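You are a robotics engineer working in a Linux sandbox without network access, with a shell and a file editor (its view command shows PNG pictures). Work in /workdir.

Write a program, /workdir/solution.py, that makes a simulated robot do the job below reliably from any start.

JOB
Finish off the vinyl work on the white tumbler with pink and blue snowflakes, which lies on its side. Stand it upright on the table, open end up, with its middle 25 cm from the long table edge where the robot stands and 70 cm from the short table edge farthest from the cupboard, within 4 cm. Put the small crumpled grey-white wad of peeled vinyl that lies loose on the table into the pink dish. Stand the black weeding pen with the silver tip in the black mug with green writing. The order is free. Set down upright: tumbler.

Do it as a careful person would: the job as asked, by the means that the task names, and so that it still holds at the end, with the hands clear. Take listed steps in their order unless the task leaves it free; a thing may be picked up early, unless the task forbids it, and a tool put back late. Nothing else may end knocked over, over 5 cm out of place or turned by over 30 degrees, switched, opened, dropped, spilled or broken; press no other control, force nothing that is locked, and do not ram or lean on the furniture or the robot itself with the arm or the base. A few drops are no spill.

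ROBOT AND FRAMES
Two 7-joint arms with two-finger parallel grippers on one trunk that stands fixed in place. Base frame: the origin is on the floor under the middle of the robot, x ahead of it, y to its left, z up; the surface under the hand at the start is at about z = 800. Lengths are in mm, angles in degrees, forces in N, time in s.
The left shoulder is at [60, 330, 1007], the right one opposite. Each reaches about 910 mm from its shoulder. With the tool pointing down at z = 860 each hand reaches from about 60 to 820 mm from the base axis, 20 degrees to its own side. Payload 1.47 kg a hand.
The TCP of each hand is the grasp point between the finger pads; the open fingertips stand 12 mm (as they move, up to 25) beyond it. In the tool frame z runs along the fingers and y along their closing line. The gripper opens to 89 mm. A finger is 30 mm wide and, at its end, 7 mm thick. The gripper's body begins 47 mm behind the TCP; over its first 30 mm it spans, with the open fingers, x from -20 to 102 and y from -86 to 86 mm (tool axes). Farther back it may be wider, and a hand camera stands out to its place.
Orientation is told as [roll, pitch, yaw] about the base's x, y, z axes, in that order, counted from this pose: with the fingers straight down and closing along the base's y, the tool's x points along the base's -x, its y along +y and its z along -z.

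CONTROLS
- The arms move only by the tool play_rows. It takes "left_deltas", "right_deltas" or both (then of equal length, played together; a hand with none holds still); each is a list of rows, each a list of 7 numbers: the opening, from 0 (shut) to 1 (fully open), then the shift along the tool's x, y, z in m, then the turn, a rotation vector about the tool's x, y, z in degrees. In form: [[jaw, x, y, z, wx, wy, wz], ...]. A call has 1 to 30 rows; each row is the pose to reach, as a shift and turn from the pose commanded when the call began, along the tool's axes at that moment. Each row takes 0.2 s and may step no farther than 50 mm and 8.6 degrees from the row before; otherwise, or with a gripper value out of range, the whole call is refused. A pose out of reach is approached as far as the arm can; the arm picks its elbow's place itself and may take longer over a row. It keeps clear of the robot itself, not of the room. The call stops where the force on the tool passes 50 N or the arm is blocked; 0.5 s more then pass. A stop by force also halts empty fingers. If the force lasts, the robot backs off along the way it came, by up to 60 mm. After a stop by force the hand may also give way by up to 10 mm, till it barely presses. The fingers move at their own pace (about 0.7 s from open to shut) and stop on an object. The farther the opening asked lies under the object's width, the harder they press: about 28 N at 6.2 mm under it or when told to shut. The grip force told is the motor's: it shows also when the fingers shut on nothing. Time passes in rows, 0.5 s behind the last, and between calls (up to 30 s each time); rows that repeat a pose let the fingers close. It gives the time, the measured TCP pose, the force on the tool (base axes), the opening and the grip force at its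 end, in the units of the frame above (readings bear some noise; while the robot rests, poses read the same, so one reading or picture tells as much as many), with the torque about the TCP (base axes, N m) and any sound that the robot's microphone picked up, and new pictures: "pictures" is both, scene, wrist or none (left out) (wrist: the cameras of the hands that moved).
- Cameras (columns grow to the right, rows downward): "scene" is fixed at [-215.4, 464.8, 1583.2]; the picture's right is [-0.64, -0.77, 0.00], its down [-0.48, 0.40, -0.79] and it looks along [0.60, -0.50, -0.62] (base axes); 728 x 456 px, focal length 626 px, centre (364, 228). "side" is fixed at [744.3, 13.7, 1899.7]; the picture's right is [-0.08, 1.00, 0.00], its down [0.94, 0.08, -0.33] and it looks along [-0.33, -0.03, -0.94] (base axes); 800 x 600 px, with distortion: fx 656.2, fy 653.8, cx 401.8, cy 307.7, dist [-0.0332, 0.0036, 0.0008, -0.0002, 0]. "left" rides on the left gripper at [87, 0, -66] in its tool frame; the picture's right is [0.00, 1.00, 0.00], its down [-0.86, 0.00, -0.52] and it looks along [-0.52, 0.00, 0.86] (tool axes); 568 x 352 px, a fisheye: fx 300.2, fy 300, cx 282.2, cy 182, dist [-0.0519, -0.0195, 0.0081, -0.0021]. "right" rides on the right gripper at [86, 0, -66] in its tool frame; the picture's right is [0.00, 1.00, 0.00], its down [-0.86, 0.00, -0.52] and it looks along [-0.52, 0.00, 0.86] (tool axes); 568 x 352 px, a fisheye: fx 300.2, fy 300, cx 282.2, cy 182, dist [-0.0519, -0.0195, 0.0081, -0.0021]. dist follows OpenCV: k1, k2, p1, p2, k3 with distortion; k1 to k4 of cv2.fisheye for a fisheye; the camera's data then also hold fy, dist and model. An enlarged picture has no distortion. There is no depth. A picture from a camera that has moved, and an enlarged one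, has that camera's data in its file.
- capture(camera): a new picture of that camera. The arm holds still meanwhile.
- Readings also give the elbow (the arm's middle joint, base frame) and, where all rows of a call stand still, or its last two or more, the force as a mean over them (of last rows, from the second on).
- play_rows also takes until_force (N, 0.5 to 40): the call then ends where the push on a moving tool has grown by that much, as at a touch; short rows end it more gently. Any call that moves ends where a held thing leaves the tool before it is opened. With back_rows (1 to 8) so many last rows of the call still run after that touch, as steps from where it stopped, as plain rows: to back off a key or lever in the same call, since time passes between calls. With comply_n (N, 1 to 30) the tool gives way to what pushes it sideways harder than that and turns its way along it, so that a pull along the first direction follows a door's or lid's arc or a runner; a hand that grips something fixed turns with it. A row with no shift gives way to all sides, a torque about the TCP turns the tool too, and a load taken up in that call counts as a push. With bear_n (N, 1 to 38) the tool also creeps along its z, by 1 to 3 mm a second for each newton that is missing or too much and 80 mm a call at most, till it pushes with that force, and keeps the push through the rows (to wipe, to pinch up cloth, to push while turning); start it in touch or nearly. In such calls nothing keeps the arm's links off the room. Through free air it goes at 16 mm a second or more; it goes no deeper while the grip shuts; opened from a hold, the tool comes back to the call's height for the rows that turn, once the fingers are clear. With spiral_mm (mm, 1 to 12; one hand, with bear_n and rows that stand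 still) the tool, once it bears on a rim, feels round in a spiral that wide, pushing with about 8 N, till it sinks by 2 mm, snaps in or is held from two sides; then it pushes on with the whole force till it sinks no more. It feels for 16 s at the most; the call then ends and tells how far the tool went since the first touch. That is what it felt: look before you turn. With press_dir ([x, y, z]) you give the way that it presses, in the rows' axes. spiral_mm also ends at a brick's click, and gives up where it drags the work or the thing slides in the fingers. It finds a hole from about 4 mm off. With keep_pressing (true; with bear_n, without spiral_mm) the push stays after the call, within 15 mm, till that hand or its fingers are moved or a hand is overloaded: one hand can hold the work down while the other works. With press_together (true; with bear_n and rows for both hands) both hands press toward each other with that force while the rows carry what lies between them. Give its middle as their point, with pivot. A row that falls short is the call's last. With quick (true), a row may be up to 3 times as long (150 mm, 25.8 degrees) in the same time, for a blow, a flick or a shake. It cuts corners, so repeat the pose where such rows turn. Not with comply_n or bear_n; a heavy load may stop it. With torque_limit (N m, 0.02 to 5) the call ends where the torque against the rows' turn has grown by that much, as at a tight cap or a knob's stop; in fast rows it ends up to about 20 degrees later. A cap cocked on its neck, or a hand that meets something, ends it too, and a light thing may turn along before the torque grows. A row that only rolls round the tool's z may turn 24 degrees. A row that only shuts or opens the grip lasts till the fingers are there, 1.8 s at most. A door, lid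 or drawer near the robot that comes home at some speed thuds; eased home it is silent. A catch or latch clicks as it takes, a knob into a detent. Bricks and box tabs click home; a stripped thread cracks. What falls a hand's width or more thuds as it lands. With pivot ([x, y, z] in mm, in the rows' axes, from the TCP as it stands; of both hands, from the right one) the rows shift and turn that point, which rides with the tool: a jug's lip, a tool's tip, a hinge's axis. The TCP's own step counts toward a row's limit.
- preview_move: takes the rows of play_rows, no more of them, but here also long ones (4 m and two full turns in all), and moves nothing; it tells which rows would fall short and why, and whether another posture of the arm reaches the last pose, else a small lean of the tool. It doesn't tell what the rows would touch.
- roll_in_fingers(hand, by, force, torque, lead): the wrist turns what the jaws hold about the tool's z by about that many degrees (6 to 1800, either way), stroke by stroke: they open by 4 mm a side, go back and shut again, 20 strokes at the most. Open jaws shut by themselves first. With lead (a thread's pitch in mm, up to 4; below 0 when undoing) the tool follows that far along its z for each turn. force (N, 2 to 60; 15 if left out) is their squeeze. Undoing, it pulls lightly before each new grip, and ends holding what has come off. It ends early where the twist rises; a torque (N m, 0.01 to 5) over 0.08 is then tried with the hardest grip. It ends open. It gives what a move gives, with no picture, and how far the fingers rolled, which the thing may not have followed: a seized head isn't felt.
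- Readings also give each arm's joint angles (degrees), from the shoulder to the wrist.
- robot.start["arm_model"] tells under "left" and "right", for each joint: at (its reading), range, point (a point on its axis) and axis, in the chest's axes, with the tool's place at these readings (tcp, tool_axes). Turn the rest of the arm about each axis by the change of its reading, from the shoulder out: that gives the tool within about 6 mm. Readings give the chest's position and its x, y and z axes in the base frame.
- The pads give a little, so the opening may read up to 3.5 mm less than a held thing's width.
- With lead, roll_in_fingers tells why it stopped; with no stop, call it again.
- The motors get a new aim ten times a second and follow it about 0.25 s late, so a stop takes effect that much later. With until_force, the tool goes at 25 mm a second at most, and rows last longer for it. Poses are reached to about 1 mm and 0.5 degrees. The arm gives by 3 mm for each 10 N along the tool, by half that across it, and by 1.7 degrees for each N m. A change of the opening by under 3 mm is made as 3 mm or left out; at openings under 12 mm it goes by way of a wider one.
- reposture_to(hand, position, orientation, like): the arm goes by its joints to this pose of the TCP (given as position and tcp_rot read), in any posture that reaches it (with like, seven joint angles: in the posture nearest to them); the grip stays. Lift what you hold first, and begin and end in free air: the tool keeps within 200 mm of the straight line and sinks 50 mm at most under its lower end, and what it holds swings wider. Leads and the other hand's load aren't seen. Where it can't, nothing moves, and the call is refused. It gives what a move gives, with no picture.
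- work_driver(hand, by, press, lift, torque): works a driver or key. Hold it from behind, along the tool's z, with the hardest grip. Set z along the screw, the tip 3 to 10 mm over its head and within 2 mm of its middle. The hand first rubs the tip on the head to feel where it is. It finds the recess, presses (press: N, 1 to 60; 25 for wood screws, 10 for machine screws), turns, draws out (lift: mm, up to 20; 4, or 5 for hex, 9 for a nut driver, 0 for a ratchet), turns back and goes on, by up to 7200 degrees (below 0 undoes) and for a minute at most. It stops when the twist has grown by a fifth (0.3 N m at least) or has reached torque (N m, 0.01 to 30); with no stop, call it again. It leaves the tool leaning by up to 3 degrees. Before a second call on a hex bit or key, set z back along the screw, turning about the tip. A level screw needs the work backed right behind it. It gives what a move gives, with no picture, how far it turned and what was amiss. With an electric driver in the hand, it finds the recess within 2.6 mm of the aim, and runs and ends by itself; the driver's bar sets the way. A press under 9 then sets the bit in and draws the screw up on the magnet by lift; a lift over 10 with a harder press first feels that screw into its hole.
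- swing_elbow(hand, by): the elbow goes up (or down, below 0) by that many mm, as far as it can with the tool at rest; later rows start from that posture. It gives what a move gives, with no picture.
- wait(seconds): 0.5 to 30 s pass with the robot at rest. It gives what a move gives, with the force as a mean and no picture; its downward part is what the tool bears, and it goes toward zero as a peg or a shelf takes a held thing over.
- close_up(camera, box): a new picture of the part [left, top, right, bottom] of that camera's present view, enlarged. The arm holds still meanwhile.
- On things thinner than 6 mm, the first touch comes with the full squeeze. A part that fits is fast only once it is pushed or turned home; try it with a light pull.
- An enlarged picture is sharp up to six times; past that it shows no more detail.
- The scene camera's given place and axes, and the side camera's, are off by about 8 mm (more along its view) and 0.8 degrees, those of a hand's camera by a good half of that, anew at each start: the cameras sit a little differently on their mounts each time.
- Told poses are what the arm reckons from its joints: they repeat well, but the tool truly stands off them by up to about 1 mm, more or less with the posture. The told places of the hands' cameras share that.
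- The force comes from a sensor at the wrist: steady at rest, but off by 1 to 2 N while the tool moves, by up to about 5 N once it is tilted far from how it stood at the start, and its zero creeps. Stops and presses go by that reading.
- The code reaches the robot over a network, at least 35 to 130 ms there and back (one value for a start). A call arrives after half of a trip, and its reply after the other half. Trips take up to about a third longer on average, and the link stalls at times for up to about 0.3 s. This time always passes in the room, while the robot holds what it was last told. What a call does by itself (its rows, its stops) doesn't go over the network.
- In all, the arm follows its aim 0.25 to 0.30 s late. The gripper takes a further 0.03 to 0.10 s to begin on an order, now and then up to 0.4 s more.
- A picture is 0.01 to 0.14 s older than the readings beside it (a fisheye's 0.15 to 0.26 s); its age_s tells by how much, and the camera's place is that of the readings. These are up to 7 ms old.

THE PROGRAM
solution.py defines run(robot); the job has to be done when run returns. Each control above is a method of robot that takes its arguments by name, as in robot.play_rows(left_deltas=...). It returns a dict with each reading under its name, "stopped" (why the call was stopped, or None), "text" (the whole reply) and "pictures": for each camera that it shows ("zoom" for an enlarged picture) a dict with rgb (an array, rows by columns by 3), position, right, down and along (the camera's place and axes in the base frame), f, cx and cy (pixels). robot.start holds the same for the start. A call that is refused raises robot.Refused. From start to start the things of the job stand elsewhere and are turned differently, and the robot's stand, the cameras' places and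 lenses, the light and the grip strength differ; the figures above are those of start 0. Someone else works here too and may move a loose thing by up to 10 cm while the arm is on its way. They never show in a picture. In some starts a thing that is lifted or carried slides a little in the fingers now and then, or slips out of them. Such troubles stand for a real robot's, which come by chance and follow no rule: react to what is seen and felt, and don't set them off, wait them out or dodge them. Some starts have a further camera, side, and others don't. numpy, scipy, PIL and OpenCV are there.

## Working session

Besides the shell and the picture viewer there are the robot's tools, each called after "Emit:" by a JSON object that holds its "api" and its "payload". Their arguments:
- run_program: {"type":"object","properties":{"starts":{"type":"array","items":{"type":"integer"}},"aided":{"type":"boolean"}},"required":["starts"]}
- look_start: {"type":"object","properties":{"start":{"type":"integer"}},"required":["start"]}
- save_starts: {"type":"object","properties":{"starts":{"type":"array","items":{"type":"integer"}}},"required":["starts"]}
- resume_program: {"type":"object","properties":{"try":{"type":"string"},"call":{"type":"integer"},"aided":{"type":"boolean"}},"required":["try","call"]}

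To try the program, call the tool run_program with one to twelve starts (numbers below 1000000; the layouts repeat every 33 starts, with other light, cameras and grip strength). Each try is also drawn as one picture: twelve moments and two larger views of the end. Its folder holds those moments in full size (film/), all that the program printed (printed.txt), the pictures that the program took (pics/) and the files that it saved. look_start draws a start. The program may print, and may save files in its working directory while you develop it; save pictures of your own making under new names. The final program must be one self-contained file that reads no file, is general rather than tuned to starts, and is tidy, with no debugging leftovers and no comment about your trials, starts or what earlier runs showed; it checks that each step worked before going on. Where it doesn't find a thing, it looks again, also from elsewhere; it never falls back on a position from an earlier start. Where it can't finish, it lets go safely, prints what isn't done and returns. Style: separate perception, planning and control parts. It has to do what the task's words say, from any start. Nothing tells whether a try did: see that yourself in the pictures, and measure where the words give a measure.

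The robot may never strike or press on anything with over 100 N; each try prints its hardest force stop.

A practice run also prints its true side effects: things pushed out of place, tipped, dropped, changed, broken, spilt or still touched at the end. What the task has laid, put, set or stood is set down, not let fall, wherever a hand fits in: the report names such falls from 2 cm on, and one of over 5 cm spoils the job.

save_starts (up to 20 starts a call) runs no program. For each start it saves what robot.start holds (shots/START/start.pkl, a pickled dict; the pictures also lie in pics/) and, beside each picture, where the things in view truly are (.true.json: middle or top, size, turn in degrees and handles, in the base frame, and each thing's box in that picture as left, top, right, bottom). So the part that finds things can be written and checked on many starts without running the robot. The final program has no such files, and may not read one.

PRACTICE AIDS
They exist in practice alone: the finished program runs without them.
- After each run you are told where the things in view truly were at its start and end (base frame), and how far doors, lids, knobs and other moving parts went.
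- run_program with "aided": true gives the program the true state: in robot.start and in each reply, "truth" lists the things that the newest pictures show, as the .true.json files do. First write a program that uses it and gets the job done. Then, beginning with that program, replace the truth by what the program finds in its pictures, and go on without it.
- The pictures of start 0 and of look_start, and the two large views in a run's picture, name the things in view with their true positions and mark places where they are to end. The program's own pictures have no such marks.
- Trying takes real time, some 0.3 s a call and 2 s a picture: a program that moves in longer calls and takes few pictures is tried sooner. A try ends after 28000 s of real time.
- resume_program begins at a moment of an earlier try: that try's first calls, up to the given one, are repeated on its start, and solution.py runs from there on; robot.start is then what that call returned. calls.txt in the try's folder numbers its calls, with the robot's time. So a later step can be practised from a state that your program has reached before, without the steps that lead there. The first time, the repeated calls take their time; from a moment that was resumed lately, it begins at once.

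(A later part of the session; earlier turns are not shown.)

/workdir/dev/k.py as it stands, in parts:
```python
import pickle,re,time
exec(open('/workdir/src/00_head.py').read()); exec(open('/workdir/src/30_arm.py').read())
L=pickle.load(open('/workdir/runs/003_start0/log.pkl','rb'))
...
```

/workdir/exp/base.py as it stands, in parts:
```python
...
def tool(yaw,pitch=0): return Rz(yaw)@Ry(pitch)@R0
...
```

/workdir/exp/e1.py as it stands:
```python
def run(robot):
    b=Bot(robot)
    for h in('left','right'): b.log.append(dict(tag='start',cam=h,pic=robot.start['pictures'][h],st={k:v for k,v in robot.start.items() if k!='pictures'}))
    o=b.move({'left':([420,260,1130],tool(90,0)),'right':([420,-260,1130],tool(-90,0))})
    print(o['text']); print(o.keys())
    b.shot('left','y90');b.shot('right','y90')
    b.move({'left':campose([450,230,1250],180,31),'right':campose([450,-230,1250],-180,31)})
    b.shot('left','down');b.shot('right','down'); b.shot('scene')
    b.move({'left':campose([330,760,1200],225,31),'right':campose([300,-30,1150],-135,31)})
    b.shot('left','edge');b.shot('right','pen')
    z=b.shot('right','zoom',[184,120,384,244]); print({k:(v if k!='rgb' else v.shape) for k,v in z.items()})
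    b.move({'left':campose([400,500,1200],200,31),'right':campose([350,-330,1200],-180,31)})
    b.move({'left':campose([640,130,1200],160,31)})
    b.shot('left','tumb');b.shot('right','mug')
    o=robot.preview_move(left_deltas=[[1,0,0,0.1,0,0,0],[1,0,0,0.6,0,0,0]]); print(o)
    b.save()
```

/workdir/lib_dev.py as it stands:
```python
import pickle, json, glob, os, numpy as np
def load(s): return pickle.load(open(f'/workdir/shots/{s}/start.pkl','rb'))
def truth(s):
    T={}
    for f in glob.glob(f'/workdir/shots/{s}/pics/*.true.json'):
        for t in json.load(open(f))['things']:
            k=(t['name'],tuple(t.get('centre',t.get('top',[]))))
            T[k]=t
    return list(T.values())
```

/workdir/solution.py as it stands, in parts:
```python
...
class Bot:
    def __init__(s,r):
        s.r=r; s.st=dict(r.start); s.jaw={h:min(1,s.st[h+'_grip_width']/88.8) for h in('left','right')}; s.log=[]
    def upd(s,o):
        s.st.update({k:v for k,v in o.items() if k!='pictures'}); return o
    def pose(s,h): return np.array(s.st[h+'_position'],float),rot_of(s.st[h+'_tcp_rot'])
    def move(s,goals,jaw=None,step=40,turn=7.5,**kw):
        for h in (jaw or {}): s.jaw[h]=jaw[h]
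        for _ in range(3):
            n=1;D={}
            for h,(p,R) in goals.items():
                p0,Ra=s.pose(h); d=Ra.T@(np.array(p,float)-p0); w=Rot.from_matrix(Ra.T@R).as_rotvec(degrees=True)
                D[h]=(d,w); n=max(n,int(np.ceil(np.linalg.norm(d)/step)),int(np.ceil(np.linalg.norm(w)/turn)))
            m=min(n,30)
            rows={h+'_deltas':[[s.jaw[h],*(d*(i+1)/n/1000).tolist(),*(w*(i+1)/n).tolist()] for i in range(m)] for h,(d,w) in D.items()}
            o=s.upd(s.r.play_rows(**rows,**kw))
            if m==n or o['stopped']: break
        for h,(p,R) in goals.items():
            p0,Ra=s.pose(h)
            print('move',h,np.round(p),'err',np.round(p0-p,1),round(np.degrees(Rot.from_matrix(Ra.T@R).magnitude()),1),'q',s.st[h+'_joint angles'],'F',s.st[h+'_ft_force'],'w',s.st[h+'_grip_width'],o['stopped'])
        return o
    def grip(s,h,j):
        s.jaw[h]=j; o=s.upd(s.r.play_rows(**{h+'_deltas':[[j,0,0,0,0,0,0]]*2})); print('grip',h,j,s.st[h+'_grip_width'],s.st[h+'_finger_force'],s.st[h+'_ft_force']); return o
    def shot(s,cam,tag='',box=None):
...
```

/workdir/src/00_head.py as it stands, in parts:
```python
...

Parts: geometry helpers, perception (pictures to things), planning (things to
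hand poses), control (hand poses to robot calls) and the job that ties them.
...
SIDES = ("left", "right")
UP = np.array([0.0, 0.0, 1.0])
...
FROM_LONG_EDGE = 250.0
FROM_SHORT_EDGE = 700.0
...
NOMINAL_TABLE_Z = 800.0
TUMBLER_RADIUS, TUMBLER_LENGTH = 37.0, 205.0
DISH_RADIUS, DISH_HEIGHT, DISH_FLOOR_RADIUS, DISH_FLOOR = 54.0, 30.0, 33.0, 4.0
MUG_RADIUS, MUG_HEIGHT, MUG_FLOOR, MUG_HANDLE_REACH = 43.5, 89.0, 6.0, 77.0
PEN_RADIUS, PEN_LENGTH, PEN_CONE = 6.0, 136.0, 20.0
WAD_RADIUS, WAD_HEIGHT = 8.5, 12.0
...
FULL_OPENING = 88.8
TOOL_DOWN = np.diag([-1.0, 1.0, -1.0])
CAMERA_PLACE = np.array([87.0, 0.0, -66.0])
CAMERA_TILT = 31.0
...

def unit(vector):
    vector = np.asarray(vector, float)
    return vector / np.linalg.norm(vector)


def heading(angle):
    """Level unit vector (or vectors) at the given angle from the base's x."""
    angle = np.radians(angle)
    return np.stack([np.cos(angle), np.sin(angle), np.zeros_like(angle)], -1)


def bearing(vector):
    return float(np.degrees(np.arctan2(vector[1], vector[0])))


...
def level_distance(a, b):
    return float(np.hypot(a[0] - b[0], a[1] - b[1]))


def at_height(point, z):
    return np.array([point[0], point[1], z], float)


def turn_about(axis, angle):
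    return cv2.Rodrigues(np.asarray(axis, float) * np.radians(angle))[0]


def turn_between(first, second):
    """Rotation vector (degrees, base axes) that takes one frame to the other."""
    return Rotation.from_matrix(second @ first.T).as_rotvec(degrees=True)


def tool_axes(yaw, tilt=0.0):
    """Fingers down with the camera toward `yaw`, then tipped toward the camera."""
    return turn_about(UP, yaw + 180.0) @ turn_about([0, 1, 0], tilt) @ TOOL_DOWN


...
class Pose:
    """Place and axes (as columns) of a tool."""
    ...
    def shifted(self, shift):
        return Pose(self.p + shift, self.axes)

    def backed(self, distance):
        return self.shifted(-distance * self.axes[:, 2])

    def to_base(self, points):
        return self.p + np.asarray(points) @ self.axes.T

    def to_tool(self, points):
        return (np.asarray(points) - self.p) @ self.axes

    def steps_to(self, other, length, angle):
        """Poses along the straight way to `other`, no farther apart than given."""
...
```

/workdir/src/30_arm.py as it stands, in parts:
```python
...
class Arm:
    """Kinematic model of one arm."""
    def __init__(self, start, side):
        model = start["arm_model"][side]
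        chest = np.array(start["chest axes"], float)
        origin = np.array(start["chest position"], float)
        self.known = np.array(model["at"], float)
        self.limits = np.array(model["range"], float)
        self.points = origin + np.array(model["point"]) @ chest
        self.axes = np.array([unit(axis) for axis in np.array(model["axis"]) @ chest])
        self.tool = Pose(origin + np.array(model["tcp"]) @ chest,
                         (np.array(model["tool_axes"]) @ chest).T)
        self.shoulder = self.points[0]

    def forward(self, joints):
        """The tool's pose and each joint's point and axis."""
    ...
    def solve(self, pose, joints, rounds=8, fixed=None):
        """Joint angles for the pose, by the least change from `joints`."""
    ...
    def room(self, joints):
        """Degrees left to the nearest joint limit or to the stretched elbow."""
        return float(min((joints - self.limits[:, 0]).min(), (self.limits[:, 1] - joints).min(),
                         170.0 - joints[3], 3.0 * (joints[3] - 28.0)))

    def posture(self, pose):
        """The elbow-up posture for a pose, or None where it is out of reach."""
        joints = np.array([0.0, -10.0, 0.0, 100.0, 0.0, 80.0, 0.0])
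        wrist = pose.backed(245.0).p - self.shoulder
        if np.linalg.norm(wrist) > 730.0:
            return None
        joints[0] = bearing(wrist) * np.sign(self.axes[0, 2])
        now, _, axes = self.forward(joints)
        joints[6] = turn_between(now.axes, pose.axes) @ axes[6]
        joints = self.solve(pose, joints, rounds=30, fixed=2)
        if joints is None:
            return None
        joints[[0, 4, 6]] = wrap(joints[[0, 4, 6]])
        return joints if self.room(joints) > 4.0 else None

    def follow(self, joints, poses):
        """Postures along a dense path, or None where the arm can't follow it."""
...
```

```bash
cd /workdir; cat > src/10_things.py <<'E'
# ---------------------------------------------------------------------------
# What is known of the table and the things on it
# ---------------------------------------------------------------------------

@dataclass
class Rod:
    """The tumbler or the pen: `axis` runs from the end that is to stand."""
    foot: np.ndarray
    axis: np.ndarray
    length: float
    radius: float

    def at(self, distance):
        return self.foot + np.multiply.outer(distance, self.axis)

    @property
    def centre(self):
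        return self.at(self.length / 2)

    @property
    def lowest(self):
        ends = self.at(np.array([0.0, self.length]))
        return ends[:, 2].min() - self.radius * np.hypot(*self.axis[:2])

    def reversed(self):
        return Rod(self.at(self.length), -self.axis, self.length, self.radius)

    def in_tool(self, pose):
        return Rod(pose.to_tool(self.foot), self.axis @ pose.axes, self.length, self.radius)

    def in_base(self, pose):
        return Rod(pose.to_base(self.foot), pose.axes @ self.axis, self.length, self.radius)

    def spheres(self):
        count = int(self.length / self.radius) + 1
        centres = self.at(np.linspace(self.radius, self.length - self.radius, count))
        return np.c_[centres, np.full(count, self.radius)]

    def distance(self, points):
        along = (points - self.foot) @ self.axis
        beside = np.linalg.norm(points - self.at(along), axis=-1) - self.radius
        beyond = np.abs(along - self.length / 2) - self.length / 2
        return np.where((beside < 0) | (beyond < 0), np.maximum(beside, beyond),
                        np.hypot(beside, beyond))


def wall_distance(points, centre, low, high):
    """Distance to a round wall that runs from `low` to `high` (radius, height)."""
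    offset = points - centre
    section = np.stack([np.hypot(offset[..., 0], offset[..., 1]), offset[..., 2]], -1) - low
    span = np.subtract(high, low)
    share = np.clip(section @ span / (span @ span), 0.0, 1.0)
    return np.linalg.norm(section - share[..., None] * span, axis=-1)


@dataclass
class Wad:
    centre: np.ndarray

    def distance(self, points):
        return np.linalg.norm(points - self.centre, axis=-1) - WAD_RADIUS


@dataclass
class Dish:
    """`centre` lies on the table; `scraps` are the wads that lie in the dish."""
    centre: np.ndarray
    scraps: list = field(default_factory=list)

    def distance(self, points):
        wall = wall_distance(points, self.centre, (DISH_FLOOR_RADIUS, 1.0),
                             (DISH_RADIUS - 1.0, DISH_HEIGHT - 1.0)) - 1.0
        return np.min([wall] + [scrap.distance(points) for scrap in self.scraps], axis=0)


@dataclass
class Mug:
    """`centre` lies on the table; `handle` is the handle's bearing, if it was seen."""
    centre: np.ndarray
    handle: float = None

    def distance(self, points):
        radius = MUG_RADIUS - 2.0
        wall = wall_distance(points, self.centre, (radius, 0.0), (radius, MUG_HEIGHT - 2.0)) - 2.0
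        radius = MUG_HANDLE_REACH - 16.0
        if self.handle is None:
            handle = wall_distance(points, self.centre, (radius, 0.0), (radius, 66.0)) - 16.0
        else:
            foot = self.centre + radius * heading(self.handle)
            handle = wall_distance(points, foot, (0.0, 0.0), (0.0, 66.0)) - 16.0
        return np.minimum(wall, handle)


@dataclass
class Scene:
    """All that is known; a thing that has not been found is None."""
    table_z: float = NOMINAL_TABLE_Z
    long_edge: tuple = None
    short_edge: tuple = None
    clutter: object = None
    tumbler: Rod = None
    pen: Rod = None
    wad: Wad = None
    dish: Dish = None
    mug: Mug = None

    def inside_table(self, points):
        """Distance from the nearer of the known edges (inward normal, offset)."""
        depths = [points @ edge[0] - edge[1] for edge in (self.long_edge, self.short_edge) if edge]
        return np.min(depths + [np.full(np.shape(points)[:-1], 1e3)], axis=0)

    def tumbler_goal(self):
        normals = np.array([self.long_edge[0][:2], self.short_edge[0][:2]])
        offsets = [self.long_edge[1] + FROM_LONG_EDGE, self.short_edge[1] + FROM_SHORT_EDGE]
        return at_height(np.linalg.solve(normals, offsets), self.table_z)

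    def things(self, without=None):
        names = ("tumbler", "pen", "wad", "dish", "mug")
        return [getattr(self, name) for name in names
                if name != without and getattr(self, name) is not None]


E
cat > src/31_room.py <<'E'
def fingertip_reach(opening):
    """How far the fingertips stand beyond the TCP at an opening."""
    return float(np.interp(opening, [0, 13, 25, 40, 55, 71, 80, 89],
                           [24.6, 25.0, 24.7, 23.7, 21.8, 18.5, 15.7, 12.0]))


def hand_spheres(opening):
    """Rows of x, y, z and radius that cover the hand, in the tool's frame."""
    tip, pad = fingertip_reach(opening), opening / 2
    knuckle = np.array([0.0, np.interp(opening, [0, 40, 71, 89], [44, 62, 73, 78]),
                        np.interp(opening, [0, 40, 71, 89], [-44, -50, -60, -69])])
    root = np.array([0.0, pad + 8.0, tip - 42.0])
    half = [[x, pad + 3.5, tip - 3.5, 3.5] for x in (-11.5, 0.0, 11.5)]
    half += [[x, pad + 6.5, tip - back, 6.5] for x in (-8.5, 8.5) for back in (13, 24, 35)]
    half += [[*(root + share * (knuckle - root)), 11.0] for share in (0.1, 0.55, 1.0)]
    half += [[0, 32, -67, 23], [0, 24, -100, 31], [0, 14, -135, 40]]
    middle = [[0, 0, -69, 23], [-42, 0, -101, 24], [91, 0, -82, 22], [58, 0, -108, 14],
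              [0, 0, -180, 52], [0, 0, -235, 60]]
    half = np.array(half)
    return np.vstack([half, half * [1, -1, 1, 1], middle])


def placed(spheres, poses):
    """The spheres of a tool frame at each of the poses, in the base frame."""
    return np.vstack([np.c_[pose.to_base(spheres[:, :3]), spheres[:, 3]] for pose in poses])


class Room:
    """What one hand has to keep clear of."""

    WANTED = 25.0

    def __init__(self, scene, arms, idle_spheres, without=None):
        self.scene = scene
        self.things = scene.things(without)
        self.shoulders = [arm.shoulder for arm in arms.values()]
        self.idle = idle_spheres

    def gap(self, spheres):
        """Least gap to the known things, the table and the robot itself."""
        centres, radii = spheres[:, :3], spheres[:, 3]
        gaps = [thing.distance(centres) for thing in self.things]
        gaps.append(np.where(radii > 10.0, centres[:, 2] - self.scene.table_z, 1e3))
        gaps += [wall_distance(centres, shoulder, (0.0, -300.0), (0.0, 30.0)) - 95.0
                 for shoulder in self.shoulders]
        apart = np.linalg.norm(centres[:, None] - self.idle[:, :3], axis=-1) - self.idle[:, 3]
        gaps.append(apart.min(axis=1) - 20.0)
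        return float((np.min(gaps, axis=0) - radii).min())

    def cost(self, spheres, least=3.0):
        """Grows as the spheres come near anything; infinite where they touch."""
        gap = self.gap(spheres)
        if gap < least:
            return np.inf
        cost = 2.0 * max(0.0, self.WANTED - gap)
        if self.scene.clutter is not None:
            gap = (self.scene.clutter.distance(spheres[:, :3]) - spheres[:, 3]).min()
            cost += float(np.clip(self.WANTED - gap, 0.0, 100.0))
        return cost


E
cat > src/32_plan.py <<'E'
# ---------------------------------------------------------------------------
# Planning: grasps, set-downs and the ways between them
# ---------------------------------------------------------------------------

@dataclass
class Grasp:
    """A way to take a thing; `held` is the thing in the tool's frame."""
    cost: float
    pose: Pose
    held: Rod
    opening: float
    width: float
    standoff: float

    @property
    def hover(self):
        return self.pose.backed(self.standoff)


@dataclass
class Put:
    """A way to set a held thing down: straight down by `descent`, then away."""
    cost: float
    pose: Pose
    opening: float
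    descent: float
    retreat: list

    @property
    def hover(self):
        return self.pose.shifted(self.descent * UP)


def axes_across(direction, lean, camera_side):
    """Tool axes over a level rod, leaning back toward `direction` by `lean`."""
    yaw = bearing(direction) + (0.0 if camera_side > 0 else 180.0)
    return tool_axes(yaw, -lean * camera_side)


def pinch_pose(point, axes, width, floor, gap):
    """The pose whose lowest fingertip edge ends `gap` over the floor, at `point`."""
    slope = axes[2, 0]
    corner = np.array([-np.clip(slope * 30.0, -8.0, 8.0), 0.0, fingertip_reach(width)])
    drop = abs(slope) * (15.0 - abs(corner[0]))
    return Pose(at_height(point, floor + gap + drop) - axes @ corner, axes)


def righted_axes(held, axis, facing):
    """Tool axes that give a held rod this axis, with the fingers toward `facing`."""
    def frame(first, toward):
        second = unit(toward - (toward @ first) * first)
        return np.column_stack([first, second, np.cross(first, second)])
    return frame(axis, heading(facing)) @ frame(held.axis, UP).T


def wad_grasps(scene):
    centre = scene.wad.centre
    ball = Rod(centre - UP * WAD_HEIGHT / 2, UP, WAD_HEIGHT, WAD_HEIGHT / 2)
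    for yaw, tilt, opening in itertools.product(range(-180, 180, 15), (0, 10, -10, 20), (42, 30)):
        pose = pinch_pose(centre, tool_axes(yaw, tilt), 16.0, scene.table_z, 1.5)
        cost = 1.5 * abs(tilt) + 0.03 * abs(yaw) + 1.5 * (42 - opening)
        yield Grasp(cost, pose, ball.in_tool(pose), opening, 16.0, 65.0)


def wad_puts(scene, grasp):
    dish, held = scene.dish, grasp.held
    spots = [dish.centre] + [dish.centre + 13.0 * heading(a) for a in range(0, 360, 30)]
    spot = max(spots, key=lambda spot: min(
        [level_distance(spot, scrap.centre) for scrap in dish.scraps] + [40.0]))
    taken_tilt = np.degrees(np.arcsin(grasp.pose.axes[2, 0]))
    for yaw, tilt in itertools.product(range(-180, 180, 15), (0, 10, -10, 20, 30)):
        axes = tool_axes(yaw, tilt)
        pose = pinch_pose(spot, axes, grasp.width, scene.table_z + DISH_FLOOR, 3.0)
        pose = pose.shifted((spot - pose.to_base(held.centre)) * [1, 1, 0])
        turn = np.linalg.norm(turn_between(grasp.pose.axes, axes))
        cost = 0.7 * abs(tilt - taken_tilt) + 0.4 * abs(tilt) + 0.04 * turn
        yield Put(cost, pose, grasp.width + 11.0, 50.0, [pose.shifted(80.0 * UP)])


def pen_grasps(scene):
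    pen = scene.pen
    for lean, side, opening, reach in itertools.product(
            (15, 25, 5), (1, -1), (36, 26), (104.0, 112.0)):
        axes = axes_across(pen.axis, lean, side)
        pose = pinch_pose(pen.at(reach), axes, 12.0, scene.table_z, 1.2)
        cost = 0.6 * abs(lean - 15) + 3.0 * (side < 0) + 1.2 * (36 - opening) + 0.5 * (reach - 104)
        yield Grasp(cost, pose, pen.in_tool(pose), opening, 12.0, 65.0)


def pen_puts(scene, grasp):
    floor = scene.mug.centre + MUG_FLOOR * UP
    for facing, lean in itertools.product(range(-180, 180, 15), (18, 26, 8)):
        axis = UP * np.cos(np.radians(lean)) + heading(facing) * np.sin(np.radians(lean))
        axes = righted_axes(grasp.held, axis, facing)
        rim_offset = (MUG_HEIGHT - MUG_FLOOR) * np.tan(np.radians(lean))
        tip = floor + heading(facing) * min(4.0, 22.0 - rim_offset)
        pose = Pose(tip - axes @ grasp.held.foot, axes)
        turn = np.linalg.norm(turn_between(grasp.pose.axes, axes))
        back = pose.backed(45.0)
        yield Put(0.8 * abs(lean - 18) + 0.08 * turn, pose, 32.0, MUG_HEIGHT + 22.0,
                  [back, back.shifted(90.0 * UP)])


def tumbler_grasps(scene):
    tumbler = scene.tumbler
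    if abs(tumbler.axis[2]) > 0.7:
        yield from standing_tumbler_grasps(tumbler)
        return
    for lean, side, reach in itertools.product((12, 6, 0, -10), (1, -1), (110.0, 125.0, 95.0)):
        axes = axes_across(tumbler.axis, lean, side)
        pose = Pose(tumbler.at(reach), axes).backed(5.0)
        cost = 0.7 * (12 - lean) + 10.0 * (side < 0) + 0.8 * abs(reach - 110.0)
        yield Grasp(cost, pose, tumbler.in_tool(pose), FULL_OPENING, 2 * TUMBLER_RADIUS, 85.0)


def standing_tumbler_grasps(tumbler):
    for yaw in range(-180, 180, 15):
        pose = Pose(tumbler.centre + 15.0 * UP, tool_axes(yaw, 78.0)).backed(5.0)
        yield Grasp(0.0, pose, tumbler.in_tool(pose), FULL_OPENING, 2 * TUMBLER_RADIUS, 85.0)


def tumbler_puts(scene, grasp):
    goal = scene.tumbler_goal()
    others = scene.things(without="tumbler")

    def crowding(spot):
        gaps = [thing.distance(spot + 20.0 * UP) - TUMBLER_RADIUS for thing in others]
        return 3.0 * max(0.0, 15.0 - min(gaps, default=1e3)) + level_distance(spot, goal)
    spots = [goal + r * heading(a) for r in (0.0, 12.0, 24.0) for a in range(0, 360, 30)]
    spot = min(spots, key=crowding)
    for facing in range(-180, 180, 15):
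        axes = righted_axes(grasp.held, UP, facing)
        pose = Pose(spot - axes @ grasp.held.foot, axes)
        turn = np.linalg.norm(turn_between(grasp.pose.axes, axes))
        back = pose.backed(85.0)
        yield Put(0.15 * turn, pose, FULL_OPENING, 25.0, [back, back.shifted(110.0 * UP)])


GRASPS = {"wad": wad_grasps, "pen": pen_grasps, "tumbler": tumbler_grasps}
PUTS = {"wad": wad_puts, "pen": pen_puts, "tumbler": tumbler_puts}


def densely(start, poses, length=40.0, angle=7.5):
    path = [start]
    for pose in poses:
        path += path[-1].steps_to(pose, length, angle)
    return path[1:]


class Planner:
    """Chooses among the candidates, given where both arms now stand."""

    TRAVEL_HEIGHT = 310.0

    def __init__(self, start, scene):
        self.arms = {side: Arm(start, side) for side in SIDES}
        self.scene = scene
        self.rest = {side: self.arms[side].posture(self.rest_pose(side)) for side in SIDES}

    def rest_pose(self, side):
        outward = 1.0 if side == "left" else -1.0
        return Pose(np.array([340.0, 600.0 * outward, NOMINAL_TABLE_Z + 340.0]),
                    tool_axes(35.0 * outward, 15.0))

    def room(self, side, without=None, idle_joints=None):
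        """The room for one hand; the other arm rests unless its joints are given."""
        arm = self.arms[other_side(side)]
        joints = self.rest[other_side(side)] if idle_joints is None else idle_joints
        hand = placed(hand_spheres(FULL_OPENING), [arm.forward(joints)[0]])
        idle = np.vstack([arm.spheres(joints), hand[hand[:, 3] > 10.0]])
        return Room(self.scene, self.arms, idle, without)

    def path_cost(self, side, room, joints, path, spheres, least=3.0):
        """Cost of a dense path and the posture at its end."""
        cost = room.cost(placed(spheres, path), least)
        arm = self.arms[side]
        postures = arm.follow(joints, path) if np.isfinite(cost) else None
        if postures is None:
            return np.inf, None
        links = np.vstack([arm.spheres(posture)[:3] for posture in postures[::2]])
        tight = max(0.0, 25.0 - min(arm.room(posture) for posture in postures))
        return cost + 0.5 * room.cost(links, -25.0) + 1.5 * tight, postures[-1]

    def carry_path(self, start, held, put, height):
        """From `start` to over the set-down, with the held thing's underside at a height."""
        def raised(pose):
            lacking = self.scene.table_z + height - held.in_base(pose).lowest
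            return pose.shifted(max(0.0, lacking) * UP)
        lifted = raised(start)
        across = [raised(pose) for pose in lifted.steps_to(put.hover, 30.0, 6.0)]
        return densely(start, [lifted] + across + [put.hover])

    def put(self, name, side, grasp, start, joints, tries=10):
        """The best (cost, put, carry path) for a thing that is held at `start`."""
        room = self.room(side, without=name)
        loaded = np.vstack([hand_spheres(grasp.width), grasp.held.spheres() - [0, 0, 0, 0]])
        ranked = []
        for put in PUTS[name](self.scene, grasp):
            away = densely(put.pose, put.retreat, 25.0)
            cost = put.cost + room.cost(placed(hand_spheres(put.opening), [put.pose] + away), 1.0)
            if np.isfinite(cost) and self.arms[side].may_reach(put.pose):
                ranked.append((cost, put, away))
        ranked.sort(key=lambda entry: entry[0])
        best = (np.inf, None, None)
        for cost, put, away in ranked:
            if cost >= best[0] or (tries <= 0 and best[1]):
                break
            tries -= 1
            for height in (30.0, 60.0, 115.0):
                path = self.carry_path(start, grasp.held, put, height)
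                aloft = [pose for pose in path if grasp.held.in_base(pose).lowest
                         > self.scene.table_z + 15.0] or path[-1:]
                if room.gap(placed(loaded, aloft)) < (12.0 if height < 100.0 else 3.0):
                    continue
                whole = path + densely(put.hover, [put.pose]) + away
                extra, _ = self.path_cost(side, room, joints, whole, hand_spheres(grasp.width), 1.0)
                if cost + extra < best[0]:
                    best = (cost + extra, put, path)
                break
        return best

    def pick(self, name, sides=SIDES, joints=None, near=None, tries=5):
        """The best (side, grasp) after which the thing can also be set down.

        With `joints` and `near` it keeps to grasps that this posture is at already.
        """
        ranked = []
        for side in sides:
            room = self.room(side, without=name)
            for grasp in GRASPS[name](self.scene):
                away = 0.0 if near is None else np.linalg.norm(
                    turn_between(near.axes, grasp.pose.axes))
                if away > 20.0 or not self.arms[side].may_reach(grasp.hover):
                    continue
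                way = densely(grasp.hover, [grasp.pose], 20.0)
                cost = grasp.cost + away + room.cost(placed(hand_spheres(grasp.opening), way))
                if np.isfinite(cost):
                    ranked.append((cost, side, grasp, room))
        ranked.sort(key=lambda entry: entry[0])
        best, left = (np.inf, None, None), dict.fromkeys(sides, tries)
        for cost, side, grasp, room in ranked:
            if cost >= best[0] or left[side] <= (0 if best[1] else -3 * tries):
                continue
            posture = self.arms[side].posture(grasp.hover) if joints is None else joints
            if posture is None:
                continue
            way = densely(near or grasp.hover, [grasp.hover, grasp.pose])
            extra, posture = self.path_cost(side, room, posture, way, hand_spheres(grasp.opening))
            if posture is None:
                continue
            left[side] -= 1
            cost += extra + self.put(name, side, grasp, grasp.pose, posture, tries=4)[0]
            if cost < best[0]:
                best = (cost, side, grasp)
        return best[1:]

    def high_pose(self, side, pose):
        """A pose with the same axes, within easy reach and over all on the table."""
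        shoulder = self.arms[side].shoulder
        wrist = pose.backed(245.0).p
        offset = (wrist - shoulder) * [1, 1, 0]
        distance = np.linalg.norm(offset)
        shift = unit(offset) * (np.clip(distance, 280.0, 430.0) - distance)
        rise = max(0.0, self.scene.table_z + self.TRAVEL_HEIGHT - pose.p[2])
        return pose.shifted(shift + rise * UP)

    def route(self, side, start, joints, goal, opening, idle_joints):
        """Legs that take the empty hand to `goal`: dense paths or (pose, posture) jumps."""
        arm = self.arms[side]
        room = self.room(side, idle_joints=idle_joints)
        spheres = hand_spheres(opening)
        least = min(15.0, room.gap(placed(spheres, [start, goal])) - 3.0)
        wanted = arm.posture(goal)
        if wanted is None:
            return None

        def ending(posture, path):
            if not np.isfinite(room.cost(placed(spheres, path), least)):
                return None
            postures = arm.follow(posture, path)
            return postures and postures[-1]

        def ways(low):
            high = self.high_pose(side, low)
            return [[low.shifted(rise * UP), high] for rise in (120.0, 60.0, 0.0)]

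        ends = room.cost(placed(spheres, [start, goal]), least)
        over = [start.shifted(90.0 * UP), goal.shifted(90.0 * UP)]
        for via in ([], over, [self.high_pose(side, start), self.high_pose(side, goal)]):
            path = densely(start, via + [goal])
            if room.cost(placed(spheres, path), least) <= ends + 10.0:
                posture = ending(joints, path)
                if posture is not None and np.abs(posture - wanted).max() < 25.0:
                    return [path]
        entry = self.high_pose(side, goal)
        posture = arm.posture(entry)
        if posture is None:
            return None
        ups = (densely(start, way) for way in ways(start))
        downs = (densely(entry, [way[0], goal]) for way in ways(goal))
        up = next((path for path in ups if ending(joints, path) is not None), None)
        down = next((path for path in downs if ending(posture, path) is not None), None)
        return up and down and [up, (entry, posture), down]

    def viewpoints(self, side, target, distance, looks, idle_joints=None):
        """Reachable poses that aim the hand's camera at `target`, best first.

        `looks` are (cost, yaw, tilt) of the tool.
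        """
        arm, room = self.arms[side], self.room(side, idle_joints=idle_joints)
        found = []
        for cost, yaw, tilt in looks:
            axes = tool_axes(yaw, tilt)
            along = axes @ turn_about([0, 1, 0], -CAMERA_TILT) @ UP
            pose = Pose(target - distance * along - axes @ CAMERA_PLACE, axes)
            cost += room.cost(placed(hand_spheres(FULL_OPENING), [pose]), 20.0)
            posture = arm.posture(pose) if np.isfinite(cost) else None
            if posture is not None:
                cost += room.cost(arm.spheres(posture)[:3], 0.0) + max(0.0, 25.0 - arm.room(posture))
                if np.isfinite(cost):
                    found.append((cost, pose))
        return sorted(found, key=lambda entry: entry[0])


E
python3 - <<'E'
p='/workdir/src/30_arm.py'; s=open(p).read()
s=s.replace('''    def posture(self, pose):
''','''    def may_reach(self, pose):
        """A quick test that rules out what is far beyond the arm."""
        return np.linalg.norm(pose.backed(245.0).p - self.shoulder) < 725.0

    def posture(self, pose):
''').replace('''        joints = np.array([0.0, -10.0, 0.0, 100.0, 0.0, 80.0, 0.0])
        wrist = pose.backed(245.0).p - self.shoulder
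        if np.linalg.norm(wrist) > 730.0:
            return None
        joints[0] = bearing(wrist) * np.sign(self.axes[0, 2])
''','''        if not self.may_reach(pose):
            return None
        joints = np.array([0.0, -10.0, 0.0, 100.0, 0.0, 80.0, 0.0])
        joints[0] = bearing(pose.backed(245.0).p - self.shoulder) * np.sign(self.axes[0, 2])
''')
open(p,'w').write(s)
p='/workdir/src/00_head.py'; s=open(p).read()
s=s.replace('''def unit(vector):''','''def other_side(side):
    return "right" if side == "left" else "left"


def unit(vector):''')
open(p,'w').write(s)
E
cat > dev/p.py <<'E'
import sys,time; sys.path.insert(0,'/workdir')
from lib_dev import *
for f in ('00_head','10_things','30_arm','31_room','32_plan'): exec(open(f'/workdir/src/{f}.py').read())
np.set_printoptions(precision=0,suppress=True,linewidth=170)
def scene_of(T):
    g=lambda n:[t for t in T if t['name']==n]
    sc=Scene(); t=g('snowflake tumbler')[0]; a=heading(t['yaw']+90.); c=np.array(t['centre'])
    sc.tumbler=Rod(c-a*102.5,a,205,37)
    sc.long_edge=(np.array([1.,0,0]),c[0]-458); sc.short_edge=(np.array([0,-1.,0]),-(c[1]+837))
    t=g('weeding pen')[0]; a=heading(t['yaw']+90.); sc.pen=Rod(np.array(t['centre'])-a*64-UP,a,PEN_LENGTH,6)
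    w=sorted(g('vinyl wad'),key=lambda t:t['centre'][2]); sc.wad=Wad(np.array(w[0]['centre']))
    sc.dish=Dish(at_height(g('scrap dish')[0]['centre'],800),[Wad(np.array(w[1]['centre']))])
    t=g('steel mug')[0]; sc.mug=Mug(at_height(t['centre'],800)-16*heading(t['yaw']-90.),t['yaw']-90.)
    return sc
if __name__=='__main__':
  for s in map(int,sys.argv[1:]):
    st=load(s); sc=scene_of(truth(s)); P=Planner(st,sc)
    for n in ('wad','pen','tumbler'):
        t=time.time(); side,g=P.pick(n); t=time.time()-t
        if g is None: print(s,n,'NONE',round(t,1)); continue
        q=P.arms[side].posture(g.pose); c,put,path=P.put(n,side,g,g.pose,q)
        qe=P.arms[side].follow(q,path+densely(put.hover,[put.pose]))[-1] if put else None
        print(s,n,side,round(t,1),'g',round(g.cost),g.opening,'x',round(bearing(g.pose.axes[:,0])),round(np.degrees(np.arcsin(g.pose.axes[2,0]))),'put',round(c),put and (round(put.cost),round(bearing(put.pose.axes[:,2])),round(np.degrees(np.arcsin(put.pose.axes[2,2]))),len(path)),qe)
E
python3 dev/p.py 0 1 7 8 13 15 17 19
```

```text
0 wad right 1.9 g 0 42 x -15 0 put 83 (2, 0, -90, 10) [ 62.  25.  -6. 107.   4.  48. 114.]
0 pen left 2.3 g 4 36 x 0 -15 put 34 (18, -105, -23, 23) [  55.   30.   17.  103.  109.   30. -135.]
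0 tumbler left 0.7 g 0 88.8 x -22 -12 put 19 (19, -120, -12, 23) [ -32.   33.   11.  105.   37.  109. -150.]
1 wad left 1.8 g 1 42 x 30 0 put 82 (1, 0, -90, 10) [ 48.  30.   4.  99.  -3.  51. 113.]
1 pen left 2.7 g 4 36 x 0 -15 put 34 (17, -90, -23, 23) [ 45.  58.  40.  88. -13. -18. -27.]
1 tumbler left 1.0 g 4 88.8 x -22 -6 put 19 (19, 75, -6, 23) [ 70.  30. -19. 117. -50.  99. 148.]
7 wad right 2.6 g 0 42 x 0 0 put 81 (0, 0, -90, 9) [ 21.  25.  -6. 108.   3.  48.  13.]
7 pen left 2.2 g 4 36 x 0 -15 put 33 (17, -75, -23, 21) [ 77.  48. -12.  94. -18. -30.  21.]
7 tumbler left 0.6 g 8 88.8 x -22 0 put 17 (17, 60, 0, 22) [ 77.  32. -28. 123. -63.  89. 149.]
8 wad right 2.2 g 1 42 x 30 0 put 82 (1, 0, -90, 13) [ 45.  19.  -4. 115.   2.  45. -19.]
8 pen left 2.0 g 4 36 x 0 -15 put 31 (15, -30, -23, 19) [  64.   20.    8.  118. -113.   43.  136.]
8 tumbler left 0.6 g 8 88.8 x -22 0 put 17 (17, -105, 0, 22) [ -39.   39.   21.  108.   52.  101. -145.]
13 wad left 1.7 g 2 42 x 60 0 put 81 (0, 0, -90, 7) [ 54.  14.  -7. 124.   3.  42. 105.]
13 pen left 2.1 g 4 36 x 0 -15 put 31 (15, -15, -23, 18) [ 52.  15.  41. 129. -91.  72. 137.]
13 tumbler left 0.7 g 0 88.8 x -22 -12 put 19 (19, -120, -12, 23) [ -32.   33.   11.  105.   37.  109. -150.]
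15 wad left 1.8 g 4 42 x -120 0 put 82 (1, 0, -90, 8) [ 47.  37.  -1.  87.   1.  56. -44.]
15 pen left 2.0 g 13 36 x 180 25 put 24 (15, -15, -33, 18) [ 74.  17.   3. 117. -81.  49. -58.]
15 tumbler left 0.6 g 8 88.8 x -22 0 put 17 (17, -105, 0, 22) [ -37.   38.   25.  113.   55.   96. -145.]
17 wad right 2.0 g 1 42 x 30 0 put 82 (1, 0, -90, 10) [ 48.  16.  -3. 121.   1.  43. -16.]
17 pen left 2.1 g 4 36 x 0 -15 put 31 (15, 0, -23, 18) [ 56.  22.  12. 115. -93.  61. 132.]
17 tumbler left 0.7 g 0 88.8 x -22 -12 put 19 (19, -120, -12, 23) [ -32.   33.   11.  105.   37.  109. -150.]
19 wad right 2.6 g 1 42 x -30 0 put 82 (1, 0, -90, 12) [ 30.  13. -18. 125.   6.  42.  68.]
19 pen left 2.9 g 4 36 x 0 -15 put 34 (17, -90, -23, 23) [ 33.  53.  51. 107.  -2. -27. -41.]
19 tumbler left 1.3 g 4 88.8 x -21 -6 put 19 (19, 75, -6, 23) [ 70.  30. -19. 117. -50.  99. 148.]
```

```bash
cd /workdir; python3 - <<'E'
p='/workdir/src/30_arm.py'; s=open(p).read()
s=s.replace('''"""Degrees left to the nearest joint limit or to the stretched elbow."""''','''"""Degrees left to a joint limit, a folded or stretched elbow or a straight wrist."""''')
s=s.replace('''170.0 - joints[3], 3.0 * (joints[3] - 28.0)))''','''174.0 - joints[3], joints[3] - 26.0, joints[5] - 12.0))''')
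open(p,'w').write(s)
p='/workdir/src/32_plan.py'; s=open(p).read()
s=s.replace(" - [0, 0, 0, 0]","")
open(p,'w').write(s)
E
cat > src/40_control.py <<'E'
# ---------------------------------------------------------------------------
# Control
# ---------------------------------------------------------------------------

class Hands:
    """Turns poses into robot calls and keeps the newest readings."""

    ROWS_PER_CALL = 30

    def __init__(self, robot):
        self.robot = robot
        self.readings = dict(robot.start)
        self.opening = {side: self.width(side) for side in SIDES}

    def note(self, reply):
        self.readings.update(reply)
        return reply

    def pose(self, side):
        return read_pose(self.readings, side)

    def joints(self, side):
        return np.array(self.readings[f"{side}_joint angles"], float)

    def width(self, side):
        return float(self.readings[f"{side}_grip_width"])

    def force(self, side):
        return np.array(self.readings[f"{side}_ft_force"], float)

    def rows(self, side, path):
        start = self.pose(side)
        jaw = float(np.clip(self.opening[side] / FULL_OPENING, 0.0, 1.0))
        rows = [[jaw, *(start.to_tool(pose.p) / 1000.0),
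                 *(turn_between(start.axes, pose.axes) @ start.axes)] for pose in path]
        return {f"{side}_deltas": np.array(rows).tolist()}

    def play(self, side, path, **options):
        """Follows a dense path; gives the reason if the robot stopped on the way."""
        while path:
            start = self.pose(side)
            path = start.steps_to(path[0], 45.0, 8.0) + path[1:]
            count = min(len(path), self.ROWS_PER_CALL)
            while np.linalg.norm([turn_between(start.axes, pose.axes) for pose in path[:count]],
                                 axis=1).max() > 150.0:
                count -= 1
            reply = self.note(self.robot.play_rows(**self.rows(side, path[:count]), **options))
            if reply["stopped"]:
                return reply["stopped"]
            if np.linalg.norm(self.pose(side).p - path[count - 1].p) > 20.0:
                return "fell short"
            path = path[count:]
        return None

    def move(self, side, pose, step=30.0, **options):
        return self.play(side, self.pose(side).steps_to(pose, step, step / 5.0), **options)

    def can_play(self, side, path):
        """Asks the robot whether it would follow the path to its end."""
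        sparse = path[::-(-len(path) // self.ROWS_PER_CALL) * -1][::-1]
        try:
            reply = self.robot.preview_move(**self.rows(side, sparse))
        except self.robot.Refused:
            return True
        return "would fall short" not in reply["text"]

    def jump(self, side, pose, posture):
        angles = Rotation.from_matrix(pose.axes @ TOOL_DOWN).as_euler("xyz", degrees=True)
        try:
            reply = self.robot.reposture_to(hand=side, position=pose.p.tolist(),
                                            orientation=angles.tolist(), like=posture.tolist())
        except self.robot.Refused as refusal:
            return str(refusal)
        return self.note(reply)["stopped"]

    def grip(self, side, opening):
        self.opening[side] = opening
        self.play(side, [self.pose(side)] * 3)

    def settle(self, seconds=0.5):
        self.note(self.robot.wait(seconds=seconds))

    def picture(self, side):
        return self.note(self.robot.capture(camera=side))["pictures"][side]

    def enlarged(self, side, box):
        return self.note(self.robot.close_up(camera=side, box=box))["pictures"]["zoom"]


E
python3 - <<'E'
p='/workdir/src/40_control.py'; s=open(p).read()
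s=s.replace('''        sparse = path[::-(-len(path) // self.ROWS_PER_CALL) * -1][::-1]
''','''        stride = int(np.ceil(len(path) / self.ROWS_PER_CALL))
        sparse = path[::-stride][::-1]
''')
open(p,'w').write(s)
p='/workdir/src/00_head.py'; s=open(p).read()
s+='''def read_pose(readings, side):
    turn = Rotation.from_euler("xyz", readings[f"{side}_tcp_rot"], degrees=True)
    return Pose(np.array(readings[f"{side}_position"], float), turn.as_matrix() @ TOOL_DOWN)


'''
open(p,'w').write(s)
E
cat > exp/aided_job.py <<'E'
import pickle
np.set_printoptions(precision=1,suppress=True,linewidth=170)
LOGF=open('trace.txt','w')
def say(*a): print(*a,file=LOGF,flush=True)
class Spy:
    def __init__(s,r): s.r=r; s.start=r.start; s.Refused=r.Refused
    def __getattr__(s,n):
        def f(**k):
            o=getattr(s.r,n)(**k)
            if n in('play_rows','reposture_to'):
                h=k.get('hand') or ('left' if 'left_deltas' in k else 'right')
                say('  ',o['t'],n[:4],h[0],len(k.get(h+'_deltas',[])),o[h+'_position'],o[h+'_tcp_rot'],'F',o[h+'_ft_force'],'T',o[h+'_torque'],'w',o[h+'_grip_width'],o[h+'_finger_force'],'q',[round(x) for x in o[h+'_joint angles']],o['stopped'],[l for l in o['text'].split('\n') if not l.startswith(('left','right','chest','t:','truth'))])
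            if n=='preview_move': say('   preview',o['text'][:200])
            return o
        return f
def fisheye_px(p,P):
    d=P-p['position']; x=d@p['right']; y=d@p['down']; z=d@p['along']; r=np.hypot(x,y)+1e-9; t=np.arctan2(r,z); k=p['dist']; t2=t*t
    s=t*(1+t2*(k[0]+t2*(k[1]+t2*(k[2]+t2*k[3]))))/r
    return np.array([p['f']*x*s+p['cx'],p['fy']*y*s+p['cy']])
class Job:
    def __init__(s,robot):
        s.h=Hands(Spy(robot)); s.sc=Scene(); s.P=Planner(robot.start,s.sc); s.log=[]
        s.h.readings=dict(robot.start); s.absorb(robot.start['truth'])
        c=s.sc.tumbler.centre; s.sc.long_edge=(np.array([1.,0,0]),c[0]-458); s.sc.short_edge=(np.array([0,-1.,0]),-(c[1]+837))
        for h in SIDES: s.rec('start',h,robot.start['pictures'][h])
    def absorb(s,T):
        g=lambda n:[t for t in T if t['name']==n]; sc=s.sc
        for t in g('snowflake tumbler'):
            a=heading(t['yaw']+90.) if t['tilt']>45 else UP; sc.tumbler=Rod(np.array(t['centre'])-a*102.5,a,205,37)
        for t in g('weeding pen'):
            a=heading(t['yaw']+90.) if t['tilt']>75 else UP; sc.pen=Rod(np.array(t['centre'])-a*64-UP,a,PEN_LENGTH,6)
        for t in g('scrap dish'): sc.dish=Dish(at_height(t['centre'],800),sc.dish.scraps if sc.dish else [])
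        for t in g('vinyl wad'):
            if t['size'][1]==17: sc.wad=Wad(np.array(t['centre']))
            elif sc.dish: sc.dish.scraps=[Wad(np.array(t['centre']))]
        for t in g('steel mug'): sc.mug=Mug(at_height(t['centre'],800)-16*heading(t['yaw']-90.),t['yaw']-90.)
    def rec(s,tag,h,p):
        s.log.append(dict(tag=tag,cam=h,pic=p,st={k:v for k,v in s.h.readings.items() if k not in('pictures','text')}))
    def shot(s,h,tag,zoom=None,half=70,absorb=True):
        p=s.h.picture(h); s.rec(tag,h,p)
        T=s.h.readings['truth']
        if absorb: s.absorb(T)
        say('shot',tag,h,[(t['name'][-7:],t['centre'],t.get('yaw'),t.get('tilt')) for t in T if t['name'] in('snowflake tumbler','weeding pen','vinyl wad','steel mug','scrap dish')] if not tag.startswith('s_') else '')
        if zoom is not None:
            u,v=fisheye_px(p,zoom); u=np.clip(u,half,568-half); v=np.clip(v,half,352-half)
            s.rec(tag+'_z',h,s.h.enlarged(h,[int(u-half),int(v-half),int(u+half),int(v+half)]))
    def travel(s,side,goal):
        H=s.h
        if np.linalg.norm(H.pose(side).p-goal.p)<3 and np.linalg.norm(turn_between(H.pose(side).axes,goal.axes))<2: return True
        legs=s.P.route(side,H.pose(side),H.joints(side),goal,H.opening[side],H.joints(other_side(side)))
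        if not legs: say('NO ROUTE',side,goal.p); return False
        for leg in legs:
            r=H.jump(side,*leg) if isinstance(leg,tuple) else H.play(side,leg)
            if r: say('TRAVEL STOP',r); return False
        return True
    def rest(s,side): return s.travel(side,s.P.rest_pose(side))
    def cam(s,side,c,yaw,tilt):
        A=tool_axes(yaw,tilt); return s.travel(side,Pose(np.array(c,float)-A@CAMERA_PLACE,A))
    def look(s,target,dist,tag,sides=SIDES,half=70):
        opts=[]
        for side in sides:
            b=bearing(target-s.P.arms[side].shoulder)
            looks=[(abs(dy)*.1+abs(t-31)*.5,b+dy,t) for dy in(0,-40,40) for t in(31,15,0,45)]
            opts+=[(c+np.linalg.norm(p.p-s.h.pose(side).p)*.02,side,p) for c,p in s.P.viewpoints(side,target,dist,looks)]
        c,side,p=min(opts,key=lambda o:o[0])
        s.rest(other_side(side)); s.travel(side,p); s.shot(side,tag,target,half); return side
    def survey(s):
        for side,o in(('left',1),('right',-1)):
            s.cam(side,[420,o*240,1200],-o*90,0); s.shot(side,'s_turn')
        for side,o in(('left',1),('right',-1)):
            s.cam(side,[490,o*200,1210],0,0); s.shot(side,'s_back')
        for side,o in(('left',1),('right',-1)):
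            s.cam(side,[500,o*220,1250],0,31); s.shot(side,'s_down')
        s.cam('left',[330,800,1200],45,31); s.shot('left','s_edge')
        s.cam('right',[330,-480,1200],-20,31); s.shot('right','s_edge')
    def transfer(s,name):
        H,P,sc=s.h,s.P,s.sc
        say('=====',name)
        if name=='wad': s.look(sc.dish.centre,300,'dish',half=80); s.look(sc.wad.centre,280,'wad',half=50)
        if name=='pen': s.look(sc.mug.centre+40*UP,300,'mug',half=90); s.look(sc.pen.centre,280,'pen',half=90)
        if name=='tumbler':
            e=sc.tumbler.foot; b=bearing(sc.tumbler.axis)
            v=P.viewpoints('left',e,300,[(abs(t-65)+abs(d)*.5,b+d,t) for t in(70,60,50) for d in(0,-20,20,-35,35)])
            s.rest('right'); s.travel('left',v[0][1]); s.shot('left','tend',e,60)
            s.look(sc.tumbler.centre,330,'tumbler',half=130)
        for attempt in range(4):
            side,g=P.pick(name)
            if g is None: say('NO PLAN'); return
            s.rest(other_side(side)); s.travel(side,g.hover); H.grip(side,g.opening)
            c=getattr(sc,name).centre
            s.shot(side,name+'_hover')
            if np.linalg.norm(getattr(sc,name).centre-c)>5: say('MOVED'); continue
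            r=H.move(side,g.pose,8,until_force=6)
            s.shot(side,name+'_at')
            if np.linalg.norm(getattr(sc,name).centre-c)>5: say('MOVED LATE'); H.move(side,g.hover); continue
            break
        H.grip(side,0); s.shot(side,name+'_closed',absorb=False)
        c,put,path=P.put(name,side,g,H.pose(side),H.joints(side))
        H.can_play(side,path+[put.pose])
        k=next(i for i,p in enumerate(path) if g.held.in_base(p).lowest>sc.table_z+25)
        r=H.play(side,densely(H.pose(side),path[:k+1],10,3)); s.shot(side,name+'_lift',absorb=False)
        r=r or H.play(side,densely(H.pose(side),path[k+1:],20,4))
        s.shot(side,name+'_over',absorb=False)
        if r or H.width(side)<3: say('LOST',r); H.grip(side,FULL_OPENING); H.move(side,H.pose(side).shifted(80*UP)); s.shot(side,'lost'); return
        if name!='wad':
            o=other_side(side); now=H.pose(side); tgt=g.held.in_base(now).at(30. if name=='pen' else 100.)
            b=bearing(now.axes[:,1]); best=[]
            for dist in(330,450,600):
                looks=[(abs(d)*.5+abs(t-70)*.5+dist*.05,b+f+d,t) for f in(0,180) for d in(0,-25,25,-50,50) for t in(55,70,85)]
                best+=P.viewpoints(o,tgt,dist,looks,H.joints(side))[:1]
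            if best:
                c,p=min(best,key=lambda e:e[0]); say('side view',c,p.p)
                keep=getattr(sc,name); setattr(sc,name,g.held.in_base(now))
                s.travel(o,p); s.shot(o,name+'_inhand',tgt,80 if name=='pen' else 120,absorb=False)
            else: say('NO SIDE VIEW')
        H.move(side,put.pose.shifted(18*UP),8,until_force=5)
        r=H.move(side,put.pose.shifted((0 if name=='wad' else -8)*UP),1.0,until_force=3); say('nominal',put.pose.p)
        H.settle(); say('F',H.force(side))
        s.shot(side,name+'_down',absorb=False)
        H.grip(side,put.opening); s.shot(side,name+'_open',absorb=False)
        H.play(side,densely(H.pose(side),put.retreat,15)); s.shot(side,name+'_away')
        H.grip(side,FULL_OPENING)
        s.look({'wad':sc.dish.centre,'pen':sc.mug.centre+60*UP,'tumbler':sc.tumbler_goal()+150*UP}[name],300,name+'_check',[side],half=90)
def run(robot):
    j=Job(robot)
    try:
        j.survey()
        for n in('wad','pen','tumbler'): j.transfer(n)
        for h in SIDES: j.rest(h)
    finally:
        pickle.dump(j.log,open('log.pkl','wb'))
E
cat src/00_head.py src/10_things.py src/30_arm.py src/31_room.py src/32_plan.py src/40_control.py exp/aided_job.py > solution.py
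```

```text
(no output)
```

Emit:
{"api": "run_program", "payload": {"starts": [0], "aided": true}}

```text
start 0: the program ran to its end; ended at 211 s after 138 calls; force stops 1, the hardest at 50 N; side effects: none; picture: runs/005_start0/film.png
truly, at the start (base frame, mm): snowflake tumbler middle [638.0, 163.0, 837.0], turned -112.0 degrees; craft table top [630.0, 150.0, 800.0], turned -90.0 degrees; vinyl wad middle [478.0, 158.0, 806.0], turned -44.0 degrees; scrap dish middle [357.0, 143.0, 815.0], turned 103.0 degrees; weeding pen middle [248.0, 9.0, 807.0], turned -90.0 degrees; steel mug middle [232.0, -333.0, 844.0], turned -161.0 degrees; vinyl overhang middle [542.0, 201.0, 836.0], its own corners [[538.0, 202.0, 800.0], [538.0, 202.0, 800.0], [546.0, 199.0, 800.0], [546.0, 199.0, 800.0]], 39% lying open; vinyl wad middle [353.0, 157.0, 811.0], turned 103.0 degrees; weeding pen button middle [315.0, 10.0, 806.0], slid to -0.0 (shut 0.0, open 5.0); resin ball middle [502.0, 479.0, 823.0], turned -90.0 degrees; tumbler cradle middle [545.0, -270.0, 821.0], turned -90.0 degrees; eye bolt middle [550.0, 484.0, 808.0], turned 100.0 degrees
truly, at the end (base frame, mm): snowflake tumbler middle [429.0, 296.0, 903.0], turned 148.0 degrees; craft table top [630.0, 150.0, 800.0], turned -90.0 degrees; vinyl wad middle [365.0, 130.0, 810.0], turned -80.0 degrees; scrap dish middle [357.0, 143.0, 815.0], turned 103.0 degrees; weeding pen middle [234.0, -350.0, 861.0], turned 133.0 degrees; steel mug middle [231.0, -333.0, 844.0], turned -161.0 degrees; epoxy cup middle [485.0, 650.0, 831.0], turned -90.0 degrees; weeding pen button middle [199.0, -382.0, 910.0], slid to -0.0 (shut 0.0, open 5.0); resin ball middle [502.0, 479.0, 823.0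], turned -90.0 degrees; microfibre cloth middle [543.0, -608.0, 803.0], its own corners [[466.0, -533.0, 803.0], [470.0, -680.0, 805.0], [617.0, -680.0, 804.0], [613.0, -533.0, 803.0]], 100% lying open; eye bolt middle [550.0, 484.0, 808.0], turned 100.0 degrees; paint brush middle [545.0, -480.0, 804.0], turned -2.0 degrees; long vinyl strip middle [394.0, 290.0, 877.0], its own corners [[394.0, 309.0, 925.0], [399.0, 273.0, 815.0], [403.0, 269.0, 816.0], [393.0, 304.0, 926.0]], 21% lying open; vinyl squeegee middle [490.0, -401.0, 805.0], turned -82.0 degrees; epoxy brush middle [465.0, 840.0, 804.0], turned -87.0 degrees; heat gun switch middle [639.0, 735.0, 857.0], turned to -12.0 degrees (shut -12.0, open 12.0)
truly, parts that move: weeding pen button slides from 0 (shut) to 5 (open) mm: -0 at the start, -0 to -0 on the way, -0 at the end; heat gun switch turns from -12 (shut) to 12 (open) degrees: -12 at the start, -12 to -12 on the way, -12 at the end; UV lamp key slides from 0 (shut) to 2 (open) mm: -0 at the start, -0 to -0 on the way, -0 at the end; UV lamp tray slides from 0 (shut) to 85 (open) mm: 0 at the start, 0 to 0 on the way, 0 at the end
```

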